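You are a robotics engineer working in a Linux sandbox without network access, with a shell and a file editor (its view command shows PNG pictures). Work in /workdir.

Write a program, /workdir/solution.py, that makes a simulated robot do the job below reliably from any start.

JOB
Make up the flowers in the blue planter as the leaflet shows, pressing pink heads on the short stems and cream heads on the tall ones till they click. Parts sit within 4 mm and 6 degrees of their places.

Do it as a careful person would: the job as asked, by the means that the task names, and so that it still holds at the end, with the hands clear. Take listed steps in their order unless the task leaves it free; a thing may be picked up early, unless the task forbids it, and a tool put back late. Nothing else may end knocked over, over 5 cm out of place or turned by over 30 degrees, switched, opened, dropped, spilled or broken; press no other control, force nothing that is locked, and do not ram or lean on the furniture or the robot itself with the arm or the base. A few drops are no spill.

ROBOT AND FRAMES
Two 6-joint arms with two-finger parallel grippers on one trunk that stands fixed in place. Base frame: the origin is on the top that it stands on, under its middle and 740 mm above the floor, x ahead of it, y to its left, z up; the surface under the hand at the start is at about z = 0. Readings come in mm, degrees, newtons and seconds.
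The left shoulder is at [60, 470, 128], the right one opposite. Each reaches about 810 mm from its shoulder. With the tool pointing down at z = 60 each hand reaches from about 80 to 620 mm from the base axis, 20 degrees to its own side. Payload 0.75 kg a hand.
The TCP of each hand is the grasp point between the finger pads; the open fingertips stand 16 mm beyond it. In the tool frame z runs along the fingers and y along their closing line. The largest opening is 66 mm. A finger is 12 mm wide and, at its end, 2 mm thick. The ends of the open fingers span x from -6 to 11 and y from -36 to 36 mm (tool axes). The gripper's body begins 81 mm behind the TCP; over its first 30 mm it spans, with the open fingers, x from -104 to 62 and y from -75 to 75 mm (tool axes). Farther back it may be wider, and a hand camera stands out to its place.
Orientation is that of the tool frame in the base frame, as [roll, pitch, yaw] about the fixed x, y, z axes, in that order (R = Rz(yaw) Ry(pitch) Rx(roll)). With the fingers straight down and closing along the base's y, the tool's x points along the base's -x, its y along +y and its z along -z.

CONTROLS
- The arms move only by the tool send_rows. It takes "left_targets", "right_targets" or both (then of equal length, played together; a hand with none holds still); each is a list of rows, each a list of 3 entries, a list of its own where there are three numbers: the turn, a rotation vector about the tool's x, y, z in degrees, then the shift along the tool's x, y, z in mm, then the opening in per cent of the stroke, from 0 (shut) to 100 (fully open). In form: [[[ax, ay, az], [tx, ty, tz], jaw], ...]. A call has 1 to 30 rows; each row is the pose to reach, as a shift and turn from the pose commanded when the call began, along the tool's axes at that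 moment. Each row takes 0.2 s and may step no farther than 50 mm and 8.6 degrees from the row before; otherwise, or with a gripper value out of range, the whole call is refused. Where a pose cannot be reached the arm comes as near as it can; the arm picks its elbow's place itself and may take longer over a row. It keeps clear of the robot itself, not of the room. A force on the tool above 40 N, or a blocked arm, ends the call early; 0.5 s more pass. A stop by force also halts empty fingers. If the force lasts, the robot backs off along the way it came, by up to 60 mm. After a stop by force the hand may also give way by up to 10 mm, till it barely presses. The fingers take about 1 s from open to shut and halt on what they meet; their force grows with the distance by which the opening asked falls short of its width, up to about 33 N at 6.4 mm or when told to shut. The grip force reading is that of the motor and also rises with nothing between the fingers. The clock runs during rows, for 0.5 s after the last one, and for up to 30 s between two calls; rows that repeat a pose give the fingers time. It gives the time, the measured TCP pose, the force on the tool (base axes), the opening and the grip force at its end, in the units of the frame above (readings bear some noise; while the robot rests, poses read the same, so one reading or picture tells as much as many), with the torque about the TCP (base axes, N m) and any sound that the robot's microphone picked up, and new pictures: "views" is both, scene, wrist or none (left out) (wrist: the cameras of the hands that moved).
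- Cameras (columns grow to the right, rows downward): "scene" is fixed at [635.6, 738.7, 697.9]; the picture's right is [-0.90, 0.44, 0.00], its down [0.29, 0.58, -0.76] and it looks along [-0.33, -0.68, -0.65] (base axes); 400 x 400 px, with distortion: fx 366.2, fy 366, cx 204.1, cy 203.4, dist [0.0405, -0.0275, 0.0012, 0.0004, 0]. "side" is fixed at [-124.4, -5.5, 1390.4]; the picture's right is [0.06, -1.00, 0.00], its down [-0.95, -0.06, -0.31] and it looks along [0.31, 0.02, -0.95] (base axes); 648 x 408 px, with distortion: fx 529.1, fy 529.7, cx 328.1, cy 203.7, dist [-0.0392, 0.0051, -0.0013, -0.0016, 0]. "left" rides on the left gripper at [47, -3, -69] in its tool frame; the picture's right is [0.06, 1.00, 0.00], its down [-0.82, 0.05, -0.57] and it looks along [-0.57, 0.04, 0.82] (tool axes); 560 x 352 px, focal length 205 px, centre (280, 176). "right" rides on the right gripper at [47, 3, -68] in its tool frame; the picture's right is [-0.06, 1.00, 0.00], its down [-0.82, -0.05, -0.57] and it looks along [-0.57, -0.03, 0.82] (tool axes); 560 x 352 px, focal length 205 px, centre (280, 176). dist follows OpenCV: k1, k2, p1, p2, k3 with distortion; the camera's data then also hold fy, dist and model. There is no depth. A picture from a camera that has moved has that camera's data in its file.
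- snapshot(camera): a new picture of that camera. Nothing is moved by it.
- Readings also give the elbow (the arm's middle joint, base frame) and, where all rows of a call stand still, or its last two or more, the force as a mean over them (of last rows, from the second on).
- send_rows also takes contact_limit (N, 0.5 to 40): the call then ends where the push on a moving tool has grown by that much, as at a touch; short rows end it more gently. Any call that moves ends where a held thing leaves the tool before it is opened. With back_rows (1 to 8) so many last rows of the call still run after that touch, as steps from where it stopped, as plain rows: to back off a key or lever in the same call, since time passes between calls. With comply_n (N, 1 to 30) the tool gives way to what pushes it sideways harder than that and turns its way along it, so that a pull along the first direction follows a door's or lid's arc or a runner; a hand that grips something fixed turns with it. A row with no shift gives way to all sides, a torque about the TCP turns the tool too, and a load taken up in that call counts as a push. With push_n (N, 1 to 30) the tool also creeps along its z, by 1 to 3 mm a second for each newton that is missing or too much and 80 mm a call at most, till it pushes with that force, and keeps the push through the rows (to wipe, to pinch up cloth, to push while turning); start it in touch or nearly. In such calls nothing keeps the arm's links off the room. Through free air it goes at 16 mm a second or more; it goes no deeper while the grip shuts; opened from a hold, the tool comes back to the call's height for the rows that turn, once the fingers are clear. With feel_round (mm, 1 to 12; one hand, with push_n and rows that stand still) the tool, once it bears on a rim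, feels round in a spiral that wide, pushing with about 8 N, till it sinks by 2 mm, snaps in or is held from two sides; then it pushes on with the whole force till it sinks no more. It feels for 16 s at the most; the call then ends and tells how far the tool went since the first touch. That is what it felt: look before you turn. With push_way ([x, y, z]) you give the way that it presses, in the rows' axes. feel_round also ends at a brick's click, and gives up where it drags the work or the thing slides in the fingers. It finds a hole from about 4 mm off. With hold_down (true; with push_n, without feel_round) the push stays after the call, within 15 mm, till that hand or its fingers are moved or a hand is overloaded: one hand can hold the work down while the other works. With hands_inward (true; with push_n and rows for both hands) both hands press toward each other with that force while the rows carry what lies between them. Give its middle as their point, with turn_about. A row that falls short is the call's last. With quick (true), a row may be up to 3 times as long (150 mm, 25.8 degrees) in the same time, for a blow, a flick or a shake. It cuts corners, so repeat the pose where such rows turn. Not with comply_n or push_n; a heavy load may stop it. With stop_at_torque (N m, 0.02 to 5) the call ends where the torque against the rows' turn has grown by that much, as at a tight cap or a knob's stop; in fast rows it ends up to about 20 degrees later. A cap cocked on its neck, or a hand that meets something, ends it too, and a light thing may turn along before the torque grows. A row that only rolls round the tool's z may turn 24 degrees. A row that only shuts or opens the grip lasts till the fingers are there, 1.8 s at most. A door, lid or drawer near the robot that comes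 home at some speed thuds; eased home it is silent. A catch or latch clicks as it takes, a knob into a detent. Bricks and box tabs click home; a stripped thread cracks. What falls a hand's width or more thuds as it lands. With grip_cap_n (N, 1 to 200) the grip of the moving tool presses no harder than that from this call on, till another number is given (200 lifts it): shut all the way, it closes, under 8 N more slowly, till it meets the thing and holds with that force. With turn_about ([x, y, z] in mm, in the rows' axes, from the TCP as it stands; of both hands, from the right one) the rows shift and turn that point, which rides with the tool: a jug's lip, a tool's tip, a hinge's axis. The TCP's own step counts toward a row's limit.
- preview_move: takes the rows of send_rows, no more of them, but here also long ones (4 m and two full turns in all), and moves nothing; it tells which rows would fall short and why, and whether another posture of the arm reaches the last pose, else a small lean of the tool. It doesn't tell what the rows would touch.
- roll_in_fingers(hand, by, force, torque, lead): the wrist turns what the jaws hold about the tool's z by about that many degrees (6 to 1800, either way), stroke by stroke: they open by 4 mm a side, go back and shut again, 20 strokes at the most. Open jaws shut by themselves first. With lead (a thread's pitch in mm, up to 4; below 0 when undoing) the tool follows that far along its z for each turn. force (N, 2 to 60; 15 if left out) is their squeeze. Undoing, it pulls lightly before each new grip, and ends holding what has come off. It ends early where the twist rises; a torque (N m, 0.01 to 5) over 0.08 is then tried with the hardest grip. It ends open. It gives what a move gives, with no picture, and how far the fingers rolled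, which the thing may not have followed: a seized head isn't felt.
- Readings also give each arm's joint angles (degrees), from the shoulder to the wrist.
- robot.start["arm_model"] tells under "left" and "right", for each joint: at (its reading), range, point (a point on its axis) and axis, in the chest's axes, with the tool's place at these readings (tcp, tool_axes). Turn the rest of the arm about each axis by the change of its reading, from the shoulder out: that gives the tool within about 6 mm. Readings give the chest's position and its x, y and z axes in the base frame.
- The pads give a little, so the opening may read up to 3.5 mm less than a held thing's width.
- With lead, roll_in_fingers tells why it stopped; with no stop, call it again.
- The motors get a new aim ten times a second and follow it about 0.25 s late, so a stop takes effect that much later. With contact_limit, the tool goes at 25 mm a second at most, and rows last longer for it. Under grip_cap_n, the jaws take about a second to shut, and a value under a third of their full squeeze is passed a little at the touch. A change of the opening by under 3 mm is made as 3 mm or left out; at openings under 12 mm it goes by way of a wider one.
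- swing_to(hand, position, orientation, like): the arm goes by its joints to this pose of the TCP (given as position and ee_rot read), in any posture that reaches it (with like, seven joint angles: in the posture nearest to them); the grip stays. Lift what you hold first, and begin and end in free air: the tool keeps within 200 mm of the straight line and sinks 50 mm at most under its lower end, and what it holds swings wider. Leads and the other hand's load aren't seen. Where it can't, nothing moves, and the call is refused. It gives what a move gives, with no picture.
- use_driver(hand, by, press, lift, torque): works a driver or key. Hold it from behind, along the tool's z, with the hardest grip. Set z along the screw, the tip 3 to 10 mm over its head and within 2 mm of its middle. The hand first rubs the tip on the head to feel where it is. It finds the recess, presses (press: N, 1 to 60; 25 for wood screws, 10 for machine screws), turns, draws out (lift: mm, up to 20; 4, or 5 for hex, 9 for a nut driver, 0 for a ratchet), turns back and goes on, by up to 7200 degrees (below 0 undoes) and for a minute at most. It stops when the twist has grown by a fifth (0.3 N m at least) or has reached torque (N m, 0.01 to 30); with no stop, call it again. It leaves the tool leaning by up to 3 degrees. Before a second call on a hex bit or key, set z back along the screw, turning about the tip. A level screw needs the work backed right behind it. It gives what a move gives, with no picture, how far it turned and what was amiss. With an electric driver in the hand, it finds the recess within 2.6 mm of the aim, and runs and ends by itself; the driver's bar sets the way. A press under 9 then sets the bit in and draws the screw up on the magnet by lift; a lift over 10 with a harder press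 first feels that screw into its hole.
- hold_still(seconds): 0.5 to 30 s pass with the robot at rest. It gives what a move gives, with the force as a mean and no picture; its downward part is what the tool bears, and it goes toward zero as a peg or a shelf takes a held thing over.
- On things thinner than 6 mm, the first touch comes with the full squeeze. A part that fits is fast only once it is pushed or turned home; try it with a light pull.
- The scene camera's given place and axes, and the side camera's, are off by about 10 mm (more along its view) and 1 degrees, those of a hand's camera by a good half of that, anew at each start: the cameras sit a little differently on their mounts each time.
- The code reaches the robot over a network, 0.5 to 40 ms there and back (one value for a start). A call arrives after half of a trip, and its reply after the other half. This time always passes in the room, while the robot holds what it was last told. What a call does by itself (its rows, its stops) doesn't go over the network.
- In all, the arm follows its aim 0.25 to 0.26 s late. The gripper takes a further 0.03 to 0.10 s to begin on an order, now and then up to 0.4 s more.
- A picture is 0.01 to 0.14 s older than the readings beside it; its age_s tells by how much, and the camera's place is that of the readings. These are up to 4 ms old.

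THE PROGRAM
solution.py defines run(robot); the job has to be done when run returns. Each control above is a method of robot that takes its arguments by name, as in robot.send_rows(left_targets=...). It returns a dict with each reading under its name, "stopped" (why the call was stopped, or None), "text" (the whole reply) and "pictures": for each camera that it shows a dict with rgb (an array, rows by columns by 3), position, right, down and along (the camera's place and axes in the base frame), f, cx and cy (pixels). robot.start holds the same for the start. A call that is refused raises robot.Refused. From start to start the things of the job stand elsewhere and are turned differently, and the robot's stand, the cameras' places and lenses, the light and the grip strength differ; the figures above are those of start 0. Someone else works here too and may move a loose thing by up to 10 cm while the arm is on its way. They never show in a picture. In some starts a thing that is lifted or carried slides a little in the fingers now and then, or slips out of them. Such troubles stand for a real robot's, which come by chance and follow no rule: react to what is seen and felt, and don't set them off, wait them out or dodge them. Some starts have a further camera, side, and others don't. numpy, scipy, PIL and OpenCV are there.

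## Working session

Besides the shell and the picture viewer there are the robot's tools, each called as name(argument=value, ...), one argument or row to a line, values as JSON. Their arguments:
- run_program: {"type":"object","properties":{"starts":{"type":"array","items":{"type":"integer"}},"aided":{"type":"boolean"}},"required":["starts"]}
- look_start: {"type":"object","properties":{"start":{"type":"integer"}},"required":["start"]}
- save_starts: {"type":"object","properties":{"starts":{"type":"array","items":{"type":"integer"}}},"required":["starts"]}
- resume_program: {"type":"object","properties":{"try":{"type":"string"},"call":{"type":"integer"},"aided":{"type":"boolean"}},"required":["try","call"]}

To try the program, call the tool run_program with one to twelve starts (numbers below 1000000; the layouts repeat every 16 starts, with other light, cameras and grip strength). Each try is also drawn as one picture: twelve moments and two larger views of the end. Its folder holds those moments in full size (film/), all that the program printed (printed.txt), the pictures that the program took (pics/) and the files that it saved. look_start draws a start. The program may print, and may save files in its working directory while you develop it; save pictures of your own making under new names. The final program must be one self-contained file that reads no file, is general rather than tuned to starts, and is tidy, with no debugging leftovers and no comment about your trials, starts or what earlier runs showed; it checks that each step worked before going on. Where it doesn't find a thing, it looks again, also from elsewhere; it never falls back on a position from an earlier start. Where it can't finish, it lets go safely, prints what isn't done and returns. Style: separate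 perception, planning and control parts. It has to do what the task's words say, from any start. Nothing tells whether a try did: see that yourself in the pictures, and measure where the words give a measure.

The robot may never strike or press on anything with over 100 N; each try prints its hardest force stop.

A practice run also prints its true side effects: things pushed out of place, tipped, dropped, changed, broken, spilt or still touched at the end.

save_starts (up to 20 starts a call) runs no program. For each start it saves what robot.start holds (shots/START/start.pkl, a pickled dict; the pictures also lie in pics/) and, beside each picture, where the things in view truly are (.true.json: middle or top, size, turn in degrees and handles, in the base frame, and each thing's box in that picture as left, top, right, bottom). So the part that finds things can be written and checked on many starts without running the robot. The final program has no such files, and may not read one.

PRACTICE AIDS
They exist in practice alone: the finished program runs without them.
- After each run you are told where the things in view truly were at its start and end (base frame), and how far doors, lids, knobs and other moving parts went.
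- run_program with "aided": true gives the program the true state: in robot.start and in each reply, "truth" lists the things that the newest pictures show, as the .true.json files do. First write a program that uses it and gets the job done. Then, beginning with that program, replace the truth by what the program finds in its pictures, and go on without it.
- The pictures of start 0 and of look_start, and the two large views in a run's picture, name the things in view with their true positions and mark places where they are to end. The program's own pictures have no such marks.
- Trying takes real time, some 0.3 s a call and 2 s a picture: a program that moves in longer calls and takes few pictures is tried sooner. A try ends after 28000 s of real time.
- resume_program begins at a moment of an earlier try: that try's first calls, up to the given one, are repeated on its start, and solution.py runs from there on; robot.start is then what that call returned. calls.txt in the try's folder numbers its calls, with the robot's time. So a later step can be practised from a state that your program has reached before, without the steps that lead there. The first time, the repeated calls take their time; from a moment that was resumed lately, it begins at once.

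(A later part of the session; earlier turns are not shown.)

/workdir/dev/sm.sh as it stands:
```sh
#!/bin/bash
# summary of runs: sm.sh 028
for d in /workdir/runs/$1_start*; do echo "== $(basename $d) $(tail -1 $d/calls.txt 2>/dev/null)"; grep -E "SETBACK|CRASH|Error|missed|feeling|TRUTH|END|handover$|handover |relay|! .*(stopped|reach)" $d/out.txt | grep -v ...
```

run_program(
  starts=[0,3,6,9],
  aided=true,
)

```text
start 0: the program ran to its end; ended at 1514 s after 922 calls; force stops 0; side effects: none; picture: runs/028_start0/film.png
truly, at the start (base frame, mm): blue stoneware planter middle [212.0, 35.0, 22.0], turned -92.0 degrees; drilled oak block middle [437.0, 46.0, 25.0], turned -91.0 degrees; leaf sprig middle [250.0, -300.0, 26.0], turned 5.0 degrees; leaf sprig middle [344.0, -43.0, 26.0], turned 87.0 degrees; leaf sprig middle [541.0, -31.0, 26.0], turned -13.0 degrees; leaf sprig middle [550.0, -167.0, 26.0], turned -177.0 degrees; short flower stem middle [393.0, -172.0, 73.0], turned -86.0 degrees; short flower stem middle [398.0, -237.0, 73.0], turned -86.0 degrees; short flower stem middle [403.0, -303.0, 73.0], turned -86.0 degrees; tall flower stem middle [448.0, -137.0, 97.0], turned -86.0 degrees; tall flower stem middle [453.0, -203.0, 97.0], turned -86.0 degrees; tall flower stem middle [458.0, -268.0, 97.0], turned -86.0 degrees; tall flower stem middle [463.0, -333.0, 97.0], turned -86.0 degrees; pink flower head middle [171.0, 300.0, 20.0], turned 136.0 degrees; pink flower head middle [366.0, 465.0, 30.0], turned 89.0 degrees; pink flower head middle [433.0, 474.0, 30.0], turned 81.0 degrees
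truly, at the end (base frame, mm): blue stoneware planter middle [212.0, 36.0, 22.0], turned -91.0 degrees; drilled oak block middle [212.0, 35.0, 33.0], turned -92.0 degrees; leaf sprig middle [200.0, 140.0, 69.0], turned 174.0 degrees; leaf sprig middle [198.0, 70.0, 69.0], turned -51.0 degrees; leaf sprig middle [195.0, 1.0, 69.0], turned 78.0 degrees; leaf sprig middle [550.0, -167.0, 26.0], turned -177.0 degrees; short flower stem middle [195.0, -35.0, 75.0], turned -18.0 degrees; short flower stem middle [197.0, 35.0, 75.0], turned -35.0 degrees; short flower stem middle [199.0, 106.0, 75.0], turned -12.0 degrees; tall flower stem middle [225.0, -69.0, 99.0], turned -75.0 degrees; tall flower stem middle [226.0, 1.0, 99.0], turned -47.0 degrees; tall flower stem middle [229.0, 69.0, 99.0], turned -73.0 degrees; tall flower stem middle [230.0, 141.0, 99.0], turned 14.0 degrees; pink flower head middle [199.0, 108.0, 153.0], turned 57.0 degrees; pink flower head middle [197.0, 35.0, 153.0], turned 42.0 degrees; pink flower head middle [195.0, -35.0, 153.0], turned 35.0 degrees
sprig: the right arm has no free way
sprig: the right arm has no free way
sprig: the right arm has no free way
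sprig: the right arm has no free way
sprig: the right arm has no free way
sprig: the right arm has no free way
sprig: the right arm has no free way

start 3: the program crashed; ended at 622 s after 341 calls; force stops 0; side effects: fl leaf2 is still touched; picture: runs/028_start3/film.png
truly, at the start (base frame, mm): blue stoneware planter middle [231.0, 8.0, 22.0], turned -109.0 degrees; drilled oak block middle [466.0, 39.0, 25.0], turned 94.0 degrees; leaf sprig middle [280.0, -4.0, 34.0], turned 12.0 degrees; leaf sprig middle [164.0, -257.0, 26.0], turned -6.0 degrees; leaf sprig middle [573.0, -271.0, 26.0], turned 136.0 degrees; leaf sprig middle [317.0, -316.0, 33.0], turned -27.0 degrees; short flower stem middle [405.0, -204.0, 73.0], turned -90.0 degrees; short flower stem middle [405.0, -270.0, 73.0], turned -90.0 degrees; short flower stem middle [405.0, -336.0, 73.0], turned -90.0 degrees; tall flower stem middle [463.0, -174.0, 97.0], turned -90.0 degrees; tall flower stem middle [463.0, -240.0, 97.0], turned -90.0 degrees; tall flower stem middle [463.0, -306.0, 97.0], turned -90.0 degrees; tall flower stem middle [463.0, -371.0, 97.0], turned -90.0 degrees; pink flower head middle [438.0, 340.0, 30.0], turned -115.0 degrees; pink flower head middle [188.0, 243.0, 20.0], turned 20.0 degrees; pink flower head middle [614.0, 286.0, 20.0], turned -155.0 degrees
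truly, at the end (base frame, mm): blue stoneware planter middle [231.0, 9.0, 22.0], turned -109.0 degrees; drilled oak block middle [231.0, 10.0, 33.0], turned 71.0 degrees; leaf sprig middle [256.0, 38.0, 69.0], turned 171.0 degrees; leaf sprig middle [211.0, -95.0, 69.0], turned -124.0 degrees; leaf sprig middle [258.0, 104.0, 279.0], turned -111.0 degrees; leaf sprig middle [235.0, -28.0, 69.0], turned 127.0 degrees; short flower stem middle [405.0, -204.0, 73.0], turned -90.0 degrees; short flower stem middle [405.0, -270.0, 73.0], turned -90.0 degrees; short flower stem middle [405.0, -336.0, 73.0], turned -90.0 degrees; tall flower stem middle [463.0, -174.0, 97.0], turned -90.0 degrees; tall flower stem middle [463.0, -240.0, 97.0], turned -90.0 degrees; tall flower stem middle [463.0, -306.0, 97.0], turned -90.0 degrees; tall flower stem middle [463.0, -372.0, 97.0], turned -90.0 degrees; pink flower head middle [438.0, 340.0, 30.0], turned -115.0 degrees; pink flower head middle [188.0, 243.0, 20.0], turned 20.0 degrees; pink flower head middle [614.0, 286.0, 20.0], turned -155.0 degrees
 has no free way
short stem: the left arm has no free way
short stem: the left arm has no free way
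short stem: the left arm has no free way
short stem: the left arm has no free way
short stem: the left arm has no free way
short stem: the left arm has no free way
short stem: the left arm has no free way
short stem: the left arm has no free way
short stem: the left arm has no free way
short stem: the left arm has no free way
short stem: the left arm has no free way
short stem: the left arm has no free way
tall stem: the left arm has no free way
tall stem: the left arm has no free way
tall stem: the left arm has no free way
tall stem: the left arm has no free way
tall stem: the left arm has no free way
tall stem: the left arm has no free way
tall stem: the left arm has no free way
tall stem: the left arm has no free way
tall stem: the left arm has no free way
tall stem: the left arm has no free way
tall stem: the left arm has no free way
tall stem: the left arm has no free way
tall stem: the left arm has no free way
tall stem: the left arm has no free way
tall stem: the left arm has no free way
tall stem: the left arm has no free way
tall stem: the left arm has no free way
tall stem: the left arm has no free way
tall stem: the left arm has no free way
tall stem: the left arm has no free way
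tall stem: the left arm has no free way
tall stem: the left arm has no free way
tall stem: the left arm has no free way
tall stem: the left arm has no free way
tall stem: the left arm has no free way
tall stem: the left arm has no free way
tall stem: the left arm has no free way
tall stem: the left arm has no free way
Traceback (most recent call last):
  File "solution.py", line 3, in run
    def run(robot): devlog.main(robot)
                    ~~~~~~~~~~~^^^^^^^
  File "/workdir/dev/devlog.py", line 76, in main
    try: job.run(); log('END',job=job); final(job)
         ~~~~~~~^^
  File "/workdir/src/k_job.py", line 119, in run
    self.rig.park(arm)
    ~~~~~~~~~~~~~^^^^^
  File "/workdir/src/i_rig.py", line 65, in park
    self.move(arm, mirrored(arm.hand, PARK))
    ~~~~~~~~~^^^^^^^^^^^^^^^^^^^^^^^^^^^^^^^
  File "/workdir/src/i_rig.py", line 55, in move
    raise Setback(f'the {arm.hand} arm has no free way')
h_arm.Setback: the left arm has no free way

start 6: the program ran to its end; ended at 1806 s after 1090 calls; force stops 14, the hardest at 57 N; side effects: none; picture: runs/028_start6/film.png
truly, at the start (base frame, mm): blue stoneware planter middle [190.0, 47.0, 22.0], turned 83.0 degrees; drilled oak block middle [312.0, 97.0, 25.0], turned 99.0 degrees; leaf sprig middle [460.0, 79.0, 15.0], turned 83.0 degrees; leaf sprig middle [267.0, -294.0, 15.0], turned 63.0 degrees; leaf sprig middle [463.0, -121.0, 26.0], turned -176.0 degrees; leaf sprig middle [592.0, -241.0, 26.0], turned 20.0 degrees; short flower stem middle [355.0, -104.0, 73.0], turned -90.0 degrees; short flower stem middle [355.0, -170.0, 73.0], turned -90.0 degrees; short flower stem middle [355.0, -236.0, 73.0], turned -90.0 degrees; tall flower stem middle [413.0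, -73.0, 97.0], turned -90.0 degrees; tall flower stem middle [413.0, -139.0, 97.0], turned -90.0 degrees; tall flower stem middle [413.0, -205.0, 97.0], turned -90.0 degrees; tall flower stem middle [413.0, -271.0, 97.0], turned -90.0 degrees; pink flower head middle [559.0, 439.0, 20.0], turned -136.0 degrees; pink flower head middle [167.0, 258.0, 20.0], turned -161.0 degrees; pink flower head middle [342.0, 429.0, 30.0], turned 82.0 degrees
truly, at the end (base frame, mm): blue stoneware planter middle [189.0, 48.0, 22.0], turned 82.0 degrees; drilled oak block middle [190.0, 48.0, 33.0], turned 82.0 degrees; leaf sprig middle [201.0, 11.0, 69.0], turned -109.0 degrees; leaf sprig middle [267.0, -294.0, 15.0], turned 63.0 degrees; leaf sprig middle [463.0, -121.0, 26.0], turned -176.0 degrees; leaf sprig middle [192.0, -59.0, 69.0], turned 128.0 degrees; short flower stem middle [215.0, 115.0, 75.0], turned -62.0 degrees; short flower stem middle [205.0, 45.0, 75.0], turned -53.0 degrees; short flower stem middle [196.0, -24.0, 75.0], turned -33.0 degrees; tall flower stem middle [187.0, 153.0, 99.0], turned -82.0 degrees; tall flower stem middle [177.0, 84.0, 99.0], turned -53.0 degrees; tall flower stem middle [169.0, 15.0, 99.0], turned -43.0 degrees; tall flower stem middle [159.0, -53.0, 99.0], turned -41.0 degrees; pink flower head middle [205.0, 45.0, 153.0], turned 158.0 degrees; pink flower head middle [197.0, -24.0, 153.0], turned -109.0 degrees; pink flower head middle [215.0, 115.0, 153.0], turned 31.0 degrees
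sprig: the right arm was held up on a straight move
sprig: the right arm was held up on a straight move
sprig: the fingers did not get round the sprig
sprig: the fingers did not get round the sprig
sprig: the right arm was held up on a straight move
sprig: the fingers did not get round the sprig
sprig: the fingers did not get round the sprig
sprig: the right arm was held up on a straight move
sprig: the right arm was held up on a straight move
sprig: the right arm was held up on a straight move
sprig: the fingers did not get round the sprig
sprig: the right arm was held up on a straight move
sprig: the fingers did not get round the sprig
sprig: the fingers did not get round the sprig
cream head: the cream head is not where it was
cream head: the cream head has swivelled in the fingers

start 9: the program ran to its end; ended at 1970 s after 1085 calls; force stops 1, the hardest at 40 N; side effects: none; picture: runs/028_start9/film.png
truly, at the start (base frame, mm): blue stoneware planter middle [334.0, 116.0, 22.0], turned -91.0 degrees; drilled oak block middle [435.0, 120.0, 25.0], turned -90.0 degrees; leaf sprig middle [142.0, -148.0, 26.0], turned 35.0 degrees; leaf sprig middle [600.0, -238.0, 26.0], turned -21.0 degrees; leaf sprig middle [514.0, -14.0, 25.0], turned -143.0 degrees; leaf sprig middle [221.0, -256.0, 26.0], turned 104.0 degrees; short flower stem middle [405.0, -104.0, 73.0], turned -90.0 degrees; short flower stem middle [405.0, -170.0, 73.0], turned -90.0 degrees; short flower stem middle [405.0, -236.0, 73.0], turned -90.0 degrees; tall flower stem middle [463.0, -73.0, 97.0], turned -90.0 degrees; tall flower stem middle [463.0, -139.0, 97.0], turned -90.0 degrees; tall flower stem middle [463.0, -205.0, 97.0], turned -90.0 degrees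; tall flower stem middle [463.0, -271.0, 97.0], turned -90.0 degrees; pink flower head middle [244.0, 194.0, 20.0], turned 75.0 degrees; pink flower head middle [393.0, 388.0, 30.0], turned 76.0 degrees; pink flower head middle [422.0, 486.0, 30.0], turned -3.0 degrees
truly, at the end (base frame, mm): blue stoneware planter middle [334.0, 116.0, 22.0], turned -91.0 degrees; drilled oak block middle [334.0, 116.0, 33.0], turned -91.0 degrees; leaf sprig middle [319.0, 151.0, 69.0], turned 74.0 degrees; leaf sprig middle [600.0, -238.0, 26.0], turned -21.0 degrees; leaf sprig middle [320.0, 221.0, 69.0], turned 104.0 degrees; leaf sprig middle [317.0, 81.0, 69.0], turned 158.0 degrees; short flower stem middle [319.0, 186.0, 75.0], turned -116.0 degrees; short flower stem middle [317.0, 46.0, 75.0], turned -49.0 degrees; tall flower stem middle [352.0, 220.0, 99.0], turned -106.0 degrees; tall flower stem middle [347.0, 12.0, 99.0], turned -107.0 degrees; tall flower stem middle [350.0, 79.0, 99.0], turned -148.0 degrees; tall flower stem middle [350.0, 150.0, 99.0], turned -89.0 degrees; pink flower head middle [319.0, 186.0, 153.0], turned 74.0 degrees; pink flower head middle [317.0, 46.0, 153.0], turned 33.0 degrees; pink flower head middle [318.0, 116.0, 153.0], turned -30.0 degrees; cream flower head middle [345.0, 14.0, 200.0], turned -133.0 degrees
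sprig: the sprig has swivelled in the fingers
sprig: the sprig is not where it was
sprig: the sprig has swivelled in the fingers
sprig: the sprig is not where it was
sprig: the sprig is not where it was
sprig: the right arm has no free way
sprig: the right arm has no free way
sprig: the right arm has no free way
sprig: the right arm has no free way
sprig: the right arm has no free way
sprig: the right arm has no free way
sprig: the right arm has no free way
cream head: the cream head has swivelled in the fingers
cream head: the cream head has swivelled in the fingers
cream head: the robot refused a move: it found no way there; nothing moved
```

```bash
cd /workdir; dev/sm.sh 028 | head -120
```

```text
== 028_start0 922 1513.8 s snapshot
157 feeling at 0.07
230 feeling at -8.05
231 missed
259 SETBACK the right arm has no free way
259 SETBACK the right arm has no free way
259 SETBACK the right arm has no free way
259 SETBACK the right arm has no free way
259 SETBACK the right arm has no free way
259 SETBACK the right arm has no free way
259 SETBACK the right arm has no free way
331 feeling at -0.5
332 missed
828 missed
921 END t=1514 cpu=186
922 TRUTH block:1,0,0 sprig:3,0,0 sprig:2,0,0 sprig:0,0,1 sprig:338,-43,97!! short:1,0,0 short:2,0,0 short:2,0,1 tall:1,0,1 tall:1,0,2 tall:2,0,0 tall:0,0,2 pink:2,1,1 pi
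== 028_start3 341 621.6 s send_rows
87 SETBACK the sprig is not in the fingers
119 HOLD sprig right 6  relay
254 feeling at 2.88
262 SETBACK the sprig is not where it was
328 HOLD sprig right 5.2 handover 
341 SETBACK the sprig is not in the fingers
341 SETBACK the left arm has no free way
341 HOLD sprig right 5.8 handover 
341 SETBACK the left arm has no free way
341 HOLD sprig right 5.8 handover 
341 SETBACK the left arm has no free way
341 HOLD sprig right 5.8 handover 
341 SETBACK the left arm has no free way
341 HOLD sprig right 5.8 handover 
341 SETBACK the left arm has no free way
341 HOLD sprig right 5.8 handover 
341 SETBACK the left arm has no free way
341 HOLD sprig right 5.6  relay
341 SETBACK the left arm has no free way
341 HOLD sprig right 5.6  relay
341 SETBACK the left arm has no free way
341 HOLD sprig right 5.6  relay
341 SETBACK the left arm has no free way
341 HOLD sprig right 5.6  relay
341 SETBACK the left arm has no free way
341 HOLD sprig right 5.6  relay
341 SETBACK the left arm has no free way
341 HOLD sprig right 5.6  relay
341 SETBACK the left arm has no free way
341 HOLD sprig right 5.6  relay
341 SETBACK the left arm has no free way
341 HOLD sprig right 5.6  relay
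341 SETBACK the left arm has no free way
341 HOLD sprig right 5.6  relay
341 SETBACK the left arm has no free way
341 HOLD sprig right 5.6  relay
341 SETBACK the left arm has no free way
341 HOLD sprig right 5.6  relay
341 SETBACK the left arm has no free way
341 HOLD sprig right 5.6  relay
341 SETBACK the left arm has no free way
341 HOLD sprig right 5.6  relay
341 SETBACK the left arm has no free way
341 HOLD sprig right 5.6  relay
341 SETBACK the left arm has no free way
341 HOLD sprig right 5.6  relay
341 SETBACK the left arm has no free way
341 HOLD sprig right 5.6  relay
341 SETBACK the left arm has no free way
341 HOLD sprig right 5.6  relay
341 SETBACK the left arm has no free way
341 HOLD sprig right 5.6  relay
341 SETBACK the left arm has no free way
341 HOLD sprig right 5.6  relay
341 SETBACK the left arm has no free way
341 HOLD sprig right 5.6  relay
341 SETBACK the left arm has no free way
341 HOLD sprig right 5.6  relay
341 SETBACK the left arm has no free way
341 HOLD sprig right 5.6  relay
341 SETBACK the left arm has no free way
341 HOLD sprig right 5.6  relay
341 SETBACK the left arm has no free way
341 HOLD sprig right 5.6  relay
341 SETBACK the left arm has no free way
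341 HOLD sprig right 5.6  relay
341 SETBACK the left arm has no free way
341 HOLD sprig right 5.6  relay
341 SETBACK the left arm has no free way
341 HOLD sprig right 5.6  relay
341 SETBACK the left arm has no free way
341 HOLD sprig right 5.6  relay
341 SETBACK the left arm has no free way
341 HOLD sprig right 5.6  relay
341 SETBACK the left arm has no free way
341 HOLD sprig right 5.6  relay
341 SETBACK the left arm has no free way
341 HOLD sprig right 5.6  relay
341 SETBACK the left arm has no free way
341 HOLD sprig right 5.6  relay
341 SETBACK the left arm has no free way
341 HOLD sprig right 5.6  relay
341 SETBACK the left arm has no free way
341 HOLD sprig right 5.6  relay
341 SETBACK the left arm has no free way
341 HOLD sprig right 5.6  relay
341 SETBACK the left arm has no free way
341 HOLD sprig right 5.6  relay
341 SETBACK the left arm has no free way
341 HOLD sprig right 5.6  relay
341 SETBACK the left arm has no free way
341 HOLD sprig right 5.6  relay
341 SETBACK the left arm has no free way
341 HOLD sprig right 5.6  relay
341 SETBACK the left arm has no free way
341 HOLD sprig right 5.6  relay
341 SETBACK the left arm has no free way
341 HOLD sprig right 5.6  relay
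341 SETBACK the left arm has no free way
341 HOLD sprig right 5.6  relay
341 SETBACK the left arm has no free way
341 HOLD sprig right 5.6  relay
341 SETBACK the left arm has no free way
```

```bash
cd /workdir && ls && wc -l src/*.py && ls dev runs | head -100
```

```text
bak
dev
pics
runs
shots
solution.py
src
start0
up.py
v
   294 src/a_geom.py
   119 src/b_parts.py
   176 src/c_calib.py
   176 src/d_fit.py
   277 src/e_find.py
   177 src/f_room.py
   354 src/g_plan.py
   194 src/h_arm.py
   155 src/i_rig.py
   252 src/j_skills.py
   123 src/k_job.py
  2297 total
dev:
__pycache__
ba0.py
basic.py
devlog.py
ed.py
fit0.py
fit1.py
headx.py
kin.py
mont.py
pics.py
plot.py
rooms
sh.py
sm.sh
survey_opt.py
t1.py
t10.py
t11.py
t12.py
t13.py
t14.py
t15.py
t16.py
t17.py
t18.py
t19.py
t2.py
t20.py
t21.py
t22.py
t23.py
t24.py
t25.py
t26.py
t27.py
t28.py
t29.py
t3.py
t30.py
t4.py
t5.py
t6.py
t7.py
t8.py
t9.py
tools.py
xp.py
xq.py

runs:
002_start1
003_start0
004_start0
004_start16
005_start0
006_start0
007_start0
008_start0
009_start0
010_start0
011_start0
012_start0
013_start0
014_start0
015_start0
015_start1
015_start2
015_start3
015_start4
015_start5
015_start6
015_start7
016_start10
016_start11
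016_start12
016_start13
016_start14
016_start15
016_start8
016_start9
017_start0
018_start0
019_start0
020_start0
021_start0
022_start0
023_start0
024_start0
025_start0
026_start0
027_start0
028_start0
028_start3
028_start6
028_start9
```

```bash
cd /workdir && cat src/a_geom.py src/b_parts.py
```

```text
import functools
import itertools

import cv2
import numpy as np
from scipy import ndimage
from scipy.optimize import least_squares
from scipy.sparse import coo_matrix
from scipy.sparse.csgraph import connected_components, dijkstra
from scipy.spatial import cKDTree
from scipy.spatial.distance import cdist
from scipy.spatial.transform import Rotation
from devlog import log, show  # dev

# ======================================================================================
# Geometry and kinematics (mm, radians; a pose is a 4 x 4 matrix)
# ======================================================================================

DEG = np.pi / 180
EX, EY, UP = np.eye(3)
SIDE = {'left': 1.0, 'right': -1.0}
OTHER = {'left': 'right', 'right': 'left'}
JOINT_LOW = np.array([-170, -100, 27, -171, -102, -171]) * DEG
JOINT_HIGH = np.array([170, 67, 170, 171, 123, 171]) * DEG
ELBOW_OFFSET, LINK, WRIST_TO_TCP = 60.0, 300.0, 200.0
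FULL_OPENING, PAD_MIDDLE = 66.0, 3.0


def norm(v):
    return np.linalg.norm(v, axis=-1)


def unit(v):
    v = np.asarray(v, float)
    return v / np.maximum(norm(v), 1e-12)[..., None]


def axis_turn(axis, angle):
    """Rotation matrices about a base axis (0, 1 or 2), for one angle or an array of them."""
    angle = np.asarray(angle, float)
    out = np.zeros(angle.shape + (3, 3))
    i, j = (axis + 1) % 3, (axis + 2) % 3
    out[..., axis, axis] = 1
    out[..., i, i] = out[..., j, j] = np.cos(angle)
    out[..., j, i] = np.sin(angle)
    out[..., i, j] = -out[..., j, i]
    return out


def turn(rotvec):
    return Rotation.from_rotvec(rotvec).as_matrix()


def turn_vector(matrix):
    return Rotation.from_matrix(matrix).as_rotvec()


def turn_between(a, b):
    """The shortest rotation that takes direction a to direction b."""
    a, b = unit(a), unit(b)
    axis = np.cross(a, b)
    angle = np.arctan2(norm(axis), a @ b)
    return turn(angle * unit(axis if norm(axis) > 1e-9 else np.cross(a, np.eye(3)[np.abs(a).argmin()])))


def pose(position=(0, 0, 0), rotation=np.eye(3)):
    position, rotation = np.asarray(position, float), np.asarray(rotation, float)
    out = np.zeros(np.broadcast_shapes(position.shape[:-1], rotation.shape[:-2]) + (4, 4))
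    out[..., :3, :3], out[..., :3, 3], out[..., 3, 3] = rotation, position, 1
    return out


def inverse(t):
    back = np.swapaxes(t[..., :3, :3], -1, -2)
    return pose(-(back @ t[..., :3, 3:])[..., 0], back)


def carry(t, points):
    """Points given in the frame t, as seen from the frame that t is given in."""
    points = np.asarray(points, float)
    if points.ndim == 1:
        return t[..., :3, :3] @ points + t[..., :3, 3]
    return points @ np.swapaxes(t[..., :3, :3], -1, -2) + t[..., None, :3, 3]


def shifted(t, by):
    out = t.copy()
    out[..., :3, 3] += by
    return out


def pose_gap(a, b):
    return norm(a[:3, 3] - b[:3, 3]), norm(turn_vector(a[:3, :3].T @ b[:3, :3]))


def pose_line(a, b, step, turn_step=6 * DEG):
    """Poses along the straight way from a (left out) to b."""
    far, angle = pose_gap(a, b)
    count = max(1, int(np.ceil(max(far / step, angle / turn_step))))
    share = np.arange(1, count + 1)[:, None] / count
    spin = turn_vector(a[:3, :3].T @ b[:3, :3])
    return pose(a[:3, 3] + share * (b[:3, 3] - a[:3, 3]), a[:3, :3] @ turn(share * spin))


def heading(angle):
    angle = np.asarray(angle, float)
    return np.stack([np.cos(angle), np.sin(angle), 0 * angle], -1)


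def bearing(v):
    return np.arctan2(v[..., 1], v[..., 0])


def wrap(angle, period=2 * np.pi):
    return (angle + period / 2) % period - period / 2


def tool_axes(azimuth, tilt, roll=0.0):
    """Fingers leaning by tilt from straight down toward azimuth; at roll 0 the camera is under them."""
    return axis_turn(2, azimuth) @ axis_turn(1, np.pi - np.asarray(tilt)) @ axis_turn(2, roll)


def upright_frame(position, axis):
    """A frame with its z along the axis and its y level."""
    axis = np.asarray(axis, float)
    return pose(position, axis_turn(2, bearing(axis)) @ axis_turn(1, np.arctan2(norm(axis[:2]), axis[2])))


def lattice(low, high, step):
    return np.stack(np.meshgrid(*[np.arange(a, b + 1e-6, step) for a, b in zip(low, high)], indexing='ij'), -1)


def sphere_directions(count):
    z = 1 - (np.arange(count) + 0.5) * 2 / count
    return heading(np.arange(count) * 2.39996) * np.sqrt(1 - z ** 2)[:, None] + z[:, None] * UP


class Solid:
    """A box, given by its middle frame and half sizes, swollen by a radius."""

    def __init__(self, frame, half, radius=0.0):
        self.frame, self.half, self.radius = frame, np.array(half, float), radius
        reach = np.abs(frame[:3, :3]) @ self.half + radius
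        self.low, self.high = frame[:3, 3] - reach, frame[:3, 3] + reach

    def distance(self, points):
        out = np.abs((points - self.frame[:3, 3]) @ self.frame[:3, :3]) - self.half
        return norm(np.maximum(out, 0)) + np.minimum(out.max(-1), 0) - self.radius


class Balls:
    """A solid made of balls."""

    def __init__(self, centres, radii):
        self.centres, self.radii = centres, radii
        self.low, self.high = (centres - radii[:, None]).min(0), (centres + radii[:, None]).max(0)

    def distance(self, points):
        return (cdist(points, self.centres) - self.radii).min(1)


def clearance(solids, points, horizon):
    """Each point's distance from the nearest solid, but no more than the horizon."""
    flat = points.reshape(-1, 3)
    gaps, columns = np.full(len(flat), float(horizon)), np.ascontiguousarray(flat.T)
    for solid in solids:
        near = np.flatnonzero((columns[2] < solid.high[2] + horizon) & (columns[1] < solid.high[1] + horizon)
                              & (columns[1] > solid.low[1] - horizon))
        near = near[(columns[0, near] > solid.low[0] - horizon) & (columns[0, near] < solid.high[0] + horizon)]
        if len(near):
            gaps[near] = np.minimum(gaps[near], solid.distance(flat[near]))
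    return gaps.reshape(points.shape[:-1])


def in_sight(eye, points, screens, margin=0.5):
    """Whether the lines from the points to the eye pass all the screens by a margin."""
    toward = eye - points
    along = np.minimum(3 + margin + 170 * np.linspace(0, 1.3, 50) ** 1.5, norm(toward)[..., None] - 15)
    return clearance(screens, points[..., None, :] + along[..., None] * unit(toward)[..., None, :], margin).min(-1) >= margin


def shoulder(hand):
    return np.array([60.0, 470.0 * SIDE[hand], 128.0])


def arm_frames(hand, q):
    """The frames of the upper arm (at the shoulder), the forearm (at the elbow), the wrist and the tool."""
    q = np.asarray(q, float)
    upper = axis_turn(2, q[..., 0]) @ axis_turn(1, q[..., 1])
    fore = upper @ axis_turn(1, q[..., 2])
    rolled = fore @ axis_turn(2, q[..., 3])
    tool = rolled @ axis_turn(1, q[..., 4]) @ axis_turn(2, q[..., 5])
    elbow = shoulder(hand) + upper @ np.array([ELBOW_OFFSET, 0, LINK])
    wrist = elbow + LINK * fore[..., 2]
    return (pose(shoulder(hand), upper), pose(elbow, fore), pose(wrist, rolled),
            pose(wrist + WRIST_TO_TCP * tool[..., 2], tool))


def forward(hand, q):
    return arm_frames(hand, q)[3]


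def joints_for(hand, t, flip=False):
    """Joint angles for tool poses, with the wrist bent either way; the arm is stretched toward what is too far."""
    to_wrist = t[..., :3, 3] - WRIST_TO_TCP * t[..., :3, 2] - shoulder(hand)
    far, upper, skew = norm(to_wrist), np.hypot(ELBOW_OFFSET, LINK), np.arctan2(ELBOW_OFFSET, LINK)
    bend = np.arccos(np.clip((far ** 2 - upper ** 2 - LINK ** 2) / (2 * upper * LINK), -1, 1))
    lean = (np.arctan2(norm(to_wrist[..., :2]), to_wrist[..., 2])
            - np.arctan2(LINK * np.sin(bend), upper + LINK * np.cos(bend)))
    azimuth = bearing(to_wrist)
    rest = np.swapaxes(axis_turn(2, azimuth) @ axis_turn(1, lean + bend), -1, -2) @ t[..., :3, :3]
    sign = np.where(flip, -1.0, 1.0)
    return np.stack([azimuth, lean - skew, bend + skew,
                     np.arctan2(sign * rest[..., 1, 2], sign * rest[..., 0, 2]),
                     sign * np.arccos(np.clip(rest[..., 2, 2], -1, 1)),
                     np.arctan2(sign * rest[..., 2, 1], -sign * rest[..., 2, 0])], -1)


def read_pose(reply, hand):
    return pose(reply[hand + '_position'], Rotation.from_euler('xyz', reply[hand + '_ee_rot'], True).as_matrix())


def read_joints(reply, hand):
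    """The joint angles; they are worked out from the pose where possible, as that is read more finely."""
    mirror = -SIDE[hand]
    coarse = np.array(reply[hand + '_joint angles'])[[0, 1, 3, 4, 5, 6]] * DEG * [mirror, 1, 1, mirror, 1, mirror]
    fine = joints_for(hand, read_pose(reply, hand), coarse[4] < 0)
    return fine if np.abs(fine - coarse).max() < 2 * DEG else coarse


# Cross-sections of a finger: z, lowest x, highest x, and its two faces' distances from the pad.
FINGER = np.array([[13.5, -3, 9, 0, 3], [9, -4, 9, 0, 4], [4, -5, 10, 0, 5.5], [-2, -7, 11, 0, 8],
                   [-9, -10, 12, 0, 11], [-17, -13, 14, 1, 15], [-27, -17, 17, 1, 20],
                   [-39, -21, 22, 2, 25], [-53, -27, 28, 3, 30], [-67, -24, 24, 3, 32]])
# Balls (x, y, z, radius) that cover the gripper's body, the forearm and the upper arm.
PALM = np.array([[x, y, -90, 19] for x in (-6, 7) for y in range(-60, 61, 20)]
                + [[-24, 0, -98, 21], [32, 0, -90, 14], [50, 0, -84, 15], [-92, 3, -120, 34], [-55, 0, -122, 25],
                   [-22, 0, -122, 24], [0, 0, -130, 24], [0, 0, -162, 31], [0, 0, -200, 44]], float)
FOREARM = np.array([[0, 0, z, 40] for z in range(0, 280, 38)], float)
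UPPER_ARM = np.array([[0, 0, z, 42] for z in range(60, 301, 40)] + [[45, 0, 300, 48]], float)


def finger_balls(opening):
    balls = []
    for z, low, high, inner, outer in FINGER:
        radius = (outer - inner) / 2
        for x in np.linspace(low + radius, high - radius, 3 if z > -20 else 2 + (z < -45)):
            balls += [[x, side * (opening / 2 + inner + radius), z, radius * 1.12] for side in (-1, 1)]
    return np.array(balls)


FINGER_BALLS = len(finger_balls(0))
HAND_BALLS = FINGER_BALLS + len(PALM)
ARM_BALLS = HAND_BALLS + len(FOREARM) + len(UPPER_ARM)
NO_LOAD = np.zeros((0, 4))


class ArmModel:
    """An arm as it truly is: it differs from its readings by joint zeros, its camera's seat and its footing."""

    SPREAD = np.r_[np.array([1.2, 0.4, 0.5, 3.2, 1.8, 3.0]) * DEG,
                   [5.0] * 3, [0.7 * DEG] * 3, [2.0] * 3, [0.3 * DEG] * 2]

    def __init__(self, hand, start):
        picture = start['pictures'][hand]
        camera = pose(picture['position'], np.array([picture['right'], picture['down'], picture['along']]).T)
        self.hand, self.given_mount = hand, inverse(read_pose(start, hand)) @ camera
        self.table_colour = np.ones(3)
        self.set_errors(0 * self.SPREAD)

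    def set_errors(self, errors):
        self.zeros, lean = errors[:6], turn(np.r_[errors[15:], 0])
        self.footing = pose(errors[12:15] + shoulder(self.hand) - lean @ shoulder(self.hand), lean)
        self.mount = pose(self.given_mount[:3, 3] + errors[6:9], turn(errors[9:12]) @ self.given_mount[:3, :3])

    def tool(self, q):
        return self.footing @ forward(self.hand, q + self.zeros)

    def joints(self, t, flip):
        """The readings at which the tool has these poses; NaN where out of reach."""
        q = wrap(joints_for(self.hand, inverse(self.footing) @ t, flip) - self.zeros)
        return np.where(np.all((q > JOINT_LOW) & (q < JOINT_HIGH), -1)[..., None], q, np.nan)

    def balls(self, q, opening, load=NO_LOAD):
        """Centres and radii of balls that cover the arm: fingers first, the load (tool frame) last."""
        upper, fore, _, tool = arm_frames(self.hand, q + self.zeros)
        groups = ((tool, finger_balls(opening)), (tool, PALM), (fore, FOREARM), (upper, UPPER_ARM), (tool, load))
        return (np.concatenate([carry(self.footing @ frame, balls[:, :3]) for frame, balls in groups], -2),
                np.concatenate([balls[:, 3] for _, balls in groups]))

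    def solids(self, q, opening, load=NO_LOAD):
        centres, radii = self.balls(q, opening, load)
        cuts = [FINGER_BALLS, HAND_BALLS, HAND_BALLS + len(FOREARM), ARM_BALLS]
        return [Balls(*group) for group in zip(np.split(centres, cuts), np.split(radii, cuts)) if len(group[1])]
from a_geom import *
# ======================================================================================
# The parts. Each one's frame has its origin at the foot and its z toward the top.
# ======================================================================================

PLANTER_SIZE = np.array([272.0, 74.0, 44.0])
BLOCK_SIZE = np.array([256.0, 58.0, 50.0])
PLANTER_FLOOR = 8.0
FRONT_HOLES = np.array([[x, -16.0, 0] for x in range(-105, 106, 35)])
BACK_HOLES = np.array([[x, 16.0, 0] for x in range(-105, 106, 70)])
HOLES = np.vstack([FRONT_HOLES, BACK_HOLES])
LENGTH = {'planter': 44.0, 'block': 50.0, 'sprig': 122.0, 'short stem': 134.0, 'tall stem': 181.0,
          'pink head': 40.0, 'cream head': 40.0}
STEM_RADIUS, PEG_LENGTH, BARE_STALK = 3.5, 10.0, 66.0
BOWL_HEIGHT, BOWL_RADIUS = 26.0, 21.0


class Piece:
    """A convex piece of a part. Its colour names what sets its outline off; a mark is seen only from above."""

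    def __init__(self, corners, colour, mark=False):
        self.corners, self.colour, self.mark = np.array(corners, float), colour, mark


def lathe(profile, colour, mark=False, at=(0, 0, 0)):
    """A round piece, from (height, radius) pairs."""
    ring = heading(np.arange(20) * np.pi / 10)
    return Piece(np.vstack([at + z * UP + radius * ring for z, radius in profile]), colour, mark)


def slab(size, profile, rounding, colour):
    """A box with round upright edges, from (height, inset) pairs."""
    arcs = [(np.sign(heading(start + 45 * DEG)), heading(start + np.linspace(0, 90, 4) * DEG))
            for start in np.arange(4) * 90 * DEG]
    return Piece(np.vstack([corner * (size / 2 - rounding) + (rounding - inset) * arc + z * UP
                            for z, inset in profile for corner, arc in arcs]), colour)


def stem_shape(length):
    return [lathe([(0, 2.8), (1.5, STEM_RADIUS), (length - PEG_LENGTH, STEM_RADIUS)], 'green'),
            lathe([(length - PEG_LENGTH, 2.2), (length - 1, 2.2), (length, 1.5)], 'green')]


def head_shape(colour):
    return [lathe([(0, 7), (11, 7)], 'green'), lathe([(37.5, 3.3)], 'yellow', True),
            lathe([(12, 12), (16, 17.2), (21, 20.4), (BOWL_HEIGHT, BOWL_RADIUS), (33, 18.5), (38, 12)], colour)]


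SHAPES = {
    'planter': [slab(PLANTER_SIZE, [(0, 2), (2, 0), (39.5, 0), (41.5, 2)], 8, 'blue')],
    'block': [slab(BLOCK_SIZE, [(0, 0), (49, 0), (50, 1)], 1.5, 'oak')]
    + [lathe([(BLOCK_SIZE[2], 3.3)], 'dark', True, hole) for hole in HOLES],
    'sprig': [lathe([(0, 2.8), (1.5, STEM_RADIUS), (BARE_STALK + 10, STEM_RADIUS)], 'green'),
              lathe([(BARE_STALK, 4), (88, 21), (108, 21), (122, 8)], None)],
    'short stem': stem_shape(LENGTH['short stem']),
    'tall stem': stem_shape(LENGTH['tall stem']),
    'pink head': head_shape('pink'),
    'cream head': head_shape('cream'),
}

# Swollen boxes (middle, half sizes, radius) that fill each part.
BULK = {
    'planter': [((0, 0, 4), (133, 34, 1), 3)] + [((0, y, 22), (133, 1, 19), 3) for y in (-33, 33)]
    + [((x, 0, 22), (1, 34, 19), 3) for x in (-132, 132)],
    'block': [((0, 0, 25), (124, 25, 21), 4)],
    'sprig': [((0, 0, 40), (0, 0, 36.5), 3.5), ((0, 0, 84), (0, 0, 0), 14), ((0, 0, 100), (0, 0, 0), 23)],
    **{kind: [((0, 0, LENGTH[kind] / 2), (0, 0, LENGTH[kind] / 2 - 3.5), 3.5)] for kind in ('short stem', 'tall stem')},
    **{kind: [((0, 0, 7), (0, 0, 0), 7), ((0, 0, 23), (0, 0, 0), 20)] for kind in ('pink head', 'cream head')},
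}


def family(kind):
    return kind.split()[-1]


class Thing:
    """A part, where it is believed to be, and whether it has been fitted into its place."""

    def __init__(self, kind, frame):
        self.kind, self.frame, self.fitted = kind, frame, False

    @property
    def axis(self):
        return self.frame[:3, 2]

    def at(self, height):
        """The point on its axis so far from its foot."""
        return self.frame[:3, 3] + height * self.axis

    @property
    def middle(self):
        return self.at(LENGTH[self.kind] / 2)

    @property
    def corners(self):
        return carry(self.frame, np.vstack([piece.corners for piece in SHAPES[self.kind]]))

    def settled(self):
        """Puts right what can't be: a head at rest that leans a little, a part that reaches into the table."""
        if 'head' in self.kind and abs(self.axis[2]) > 0.96:
            axis = UP * np.sign(self.axis[2])
            self.frame = upright_frame(self.at(BOWL_HEIGHT) - BOWL_HEIGHT * axis, axis)
        self.frame = shifted(self.frame, max(0, -self.corners[:, 2].min()) * UP)
        return self

    def same_as(self, other):
        """Whether both take up the same space."""
        return family(self.kind) == family(other.kind) and norm(self.middle - other.middle) < 25

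    def solids(self):
        return [Solid(self.frame @ pose(middle), half, radius) for middle, half, radius in BULK[self.kind]]

    def balls(self):
        """Balls (x, y, z, radius) that fill it."""
        balls = []
        for middle, half, radius in BULK[self.kind]:
            spans = [np.linspace(-h, h, 1 + int(np.ceil(h / 8))) for h in half]
            balls += [[*carry(self.frame, np.add(middle, spot)), radius] for spot in itertools.product(*spans)]
        return np.array(balls)
```

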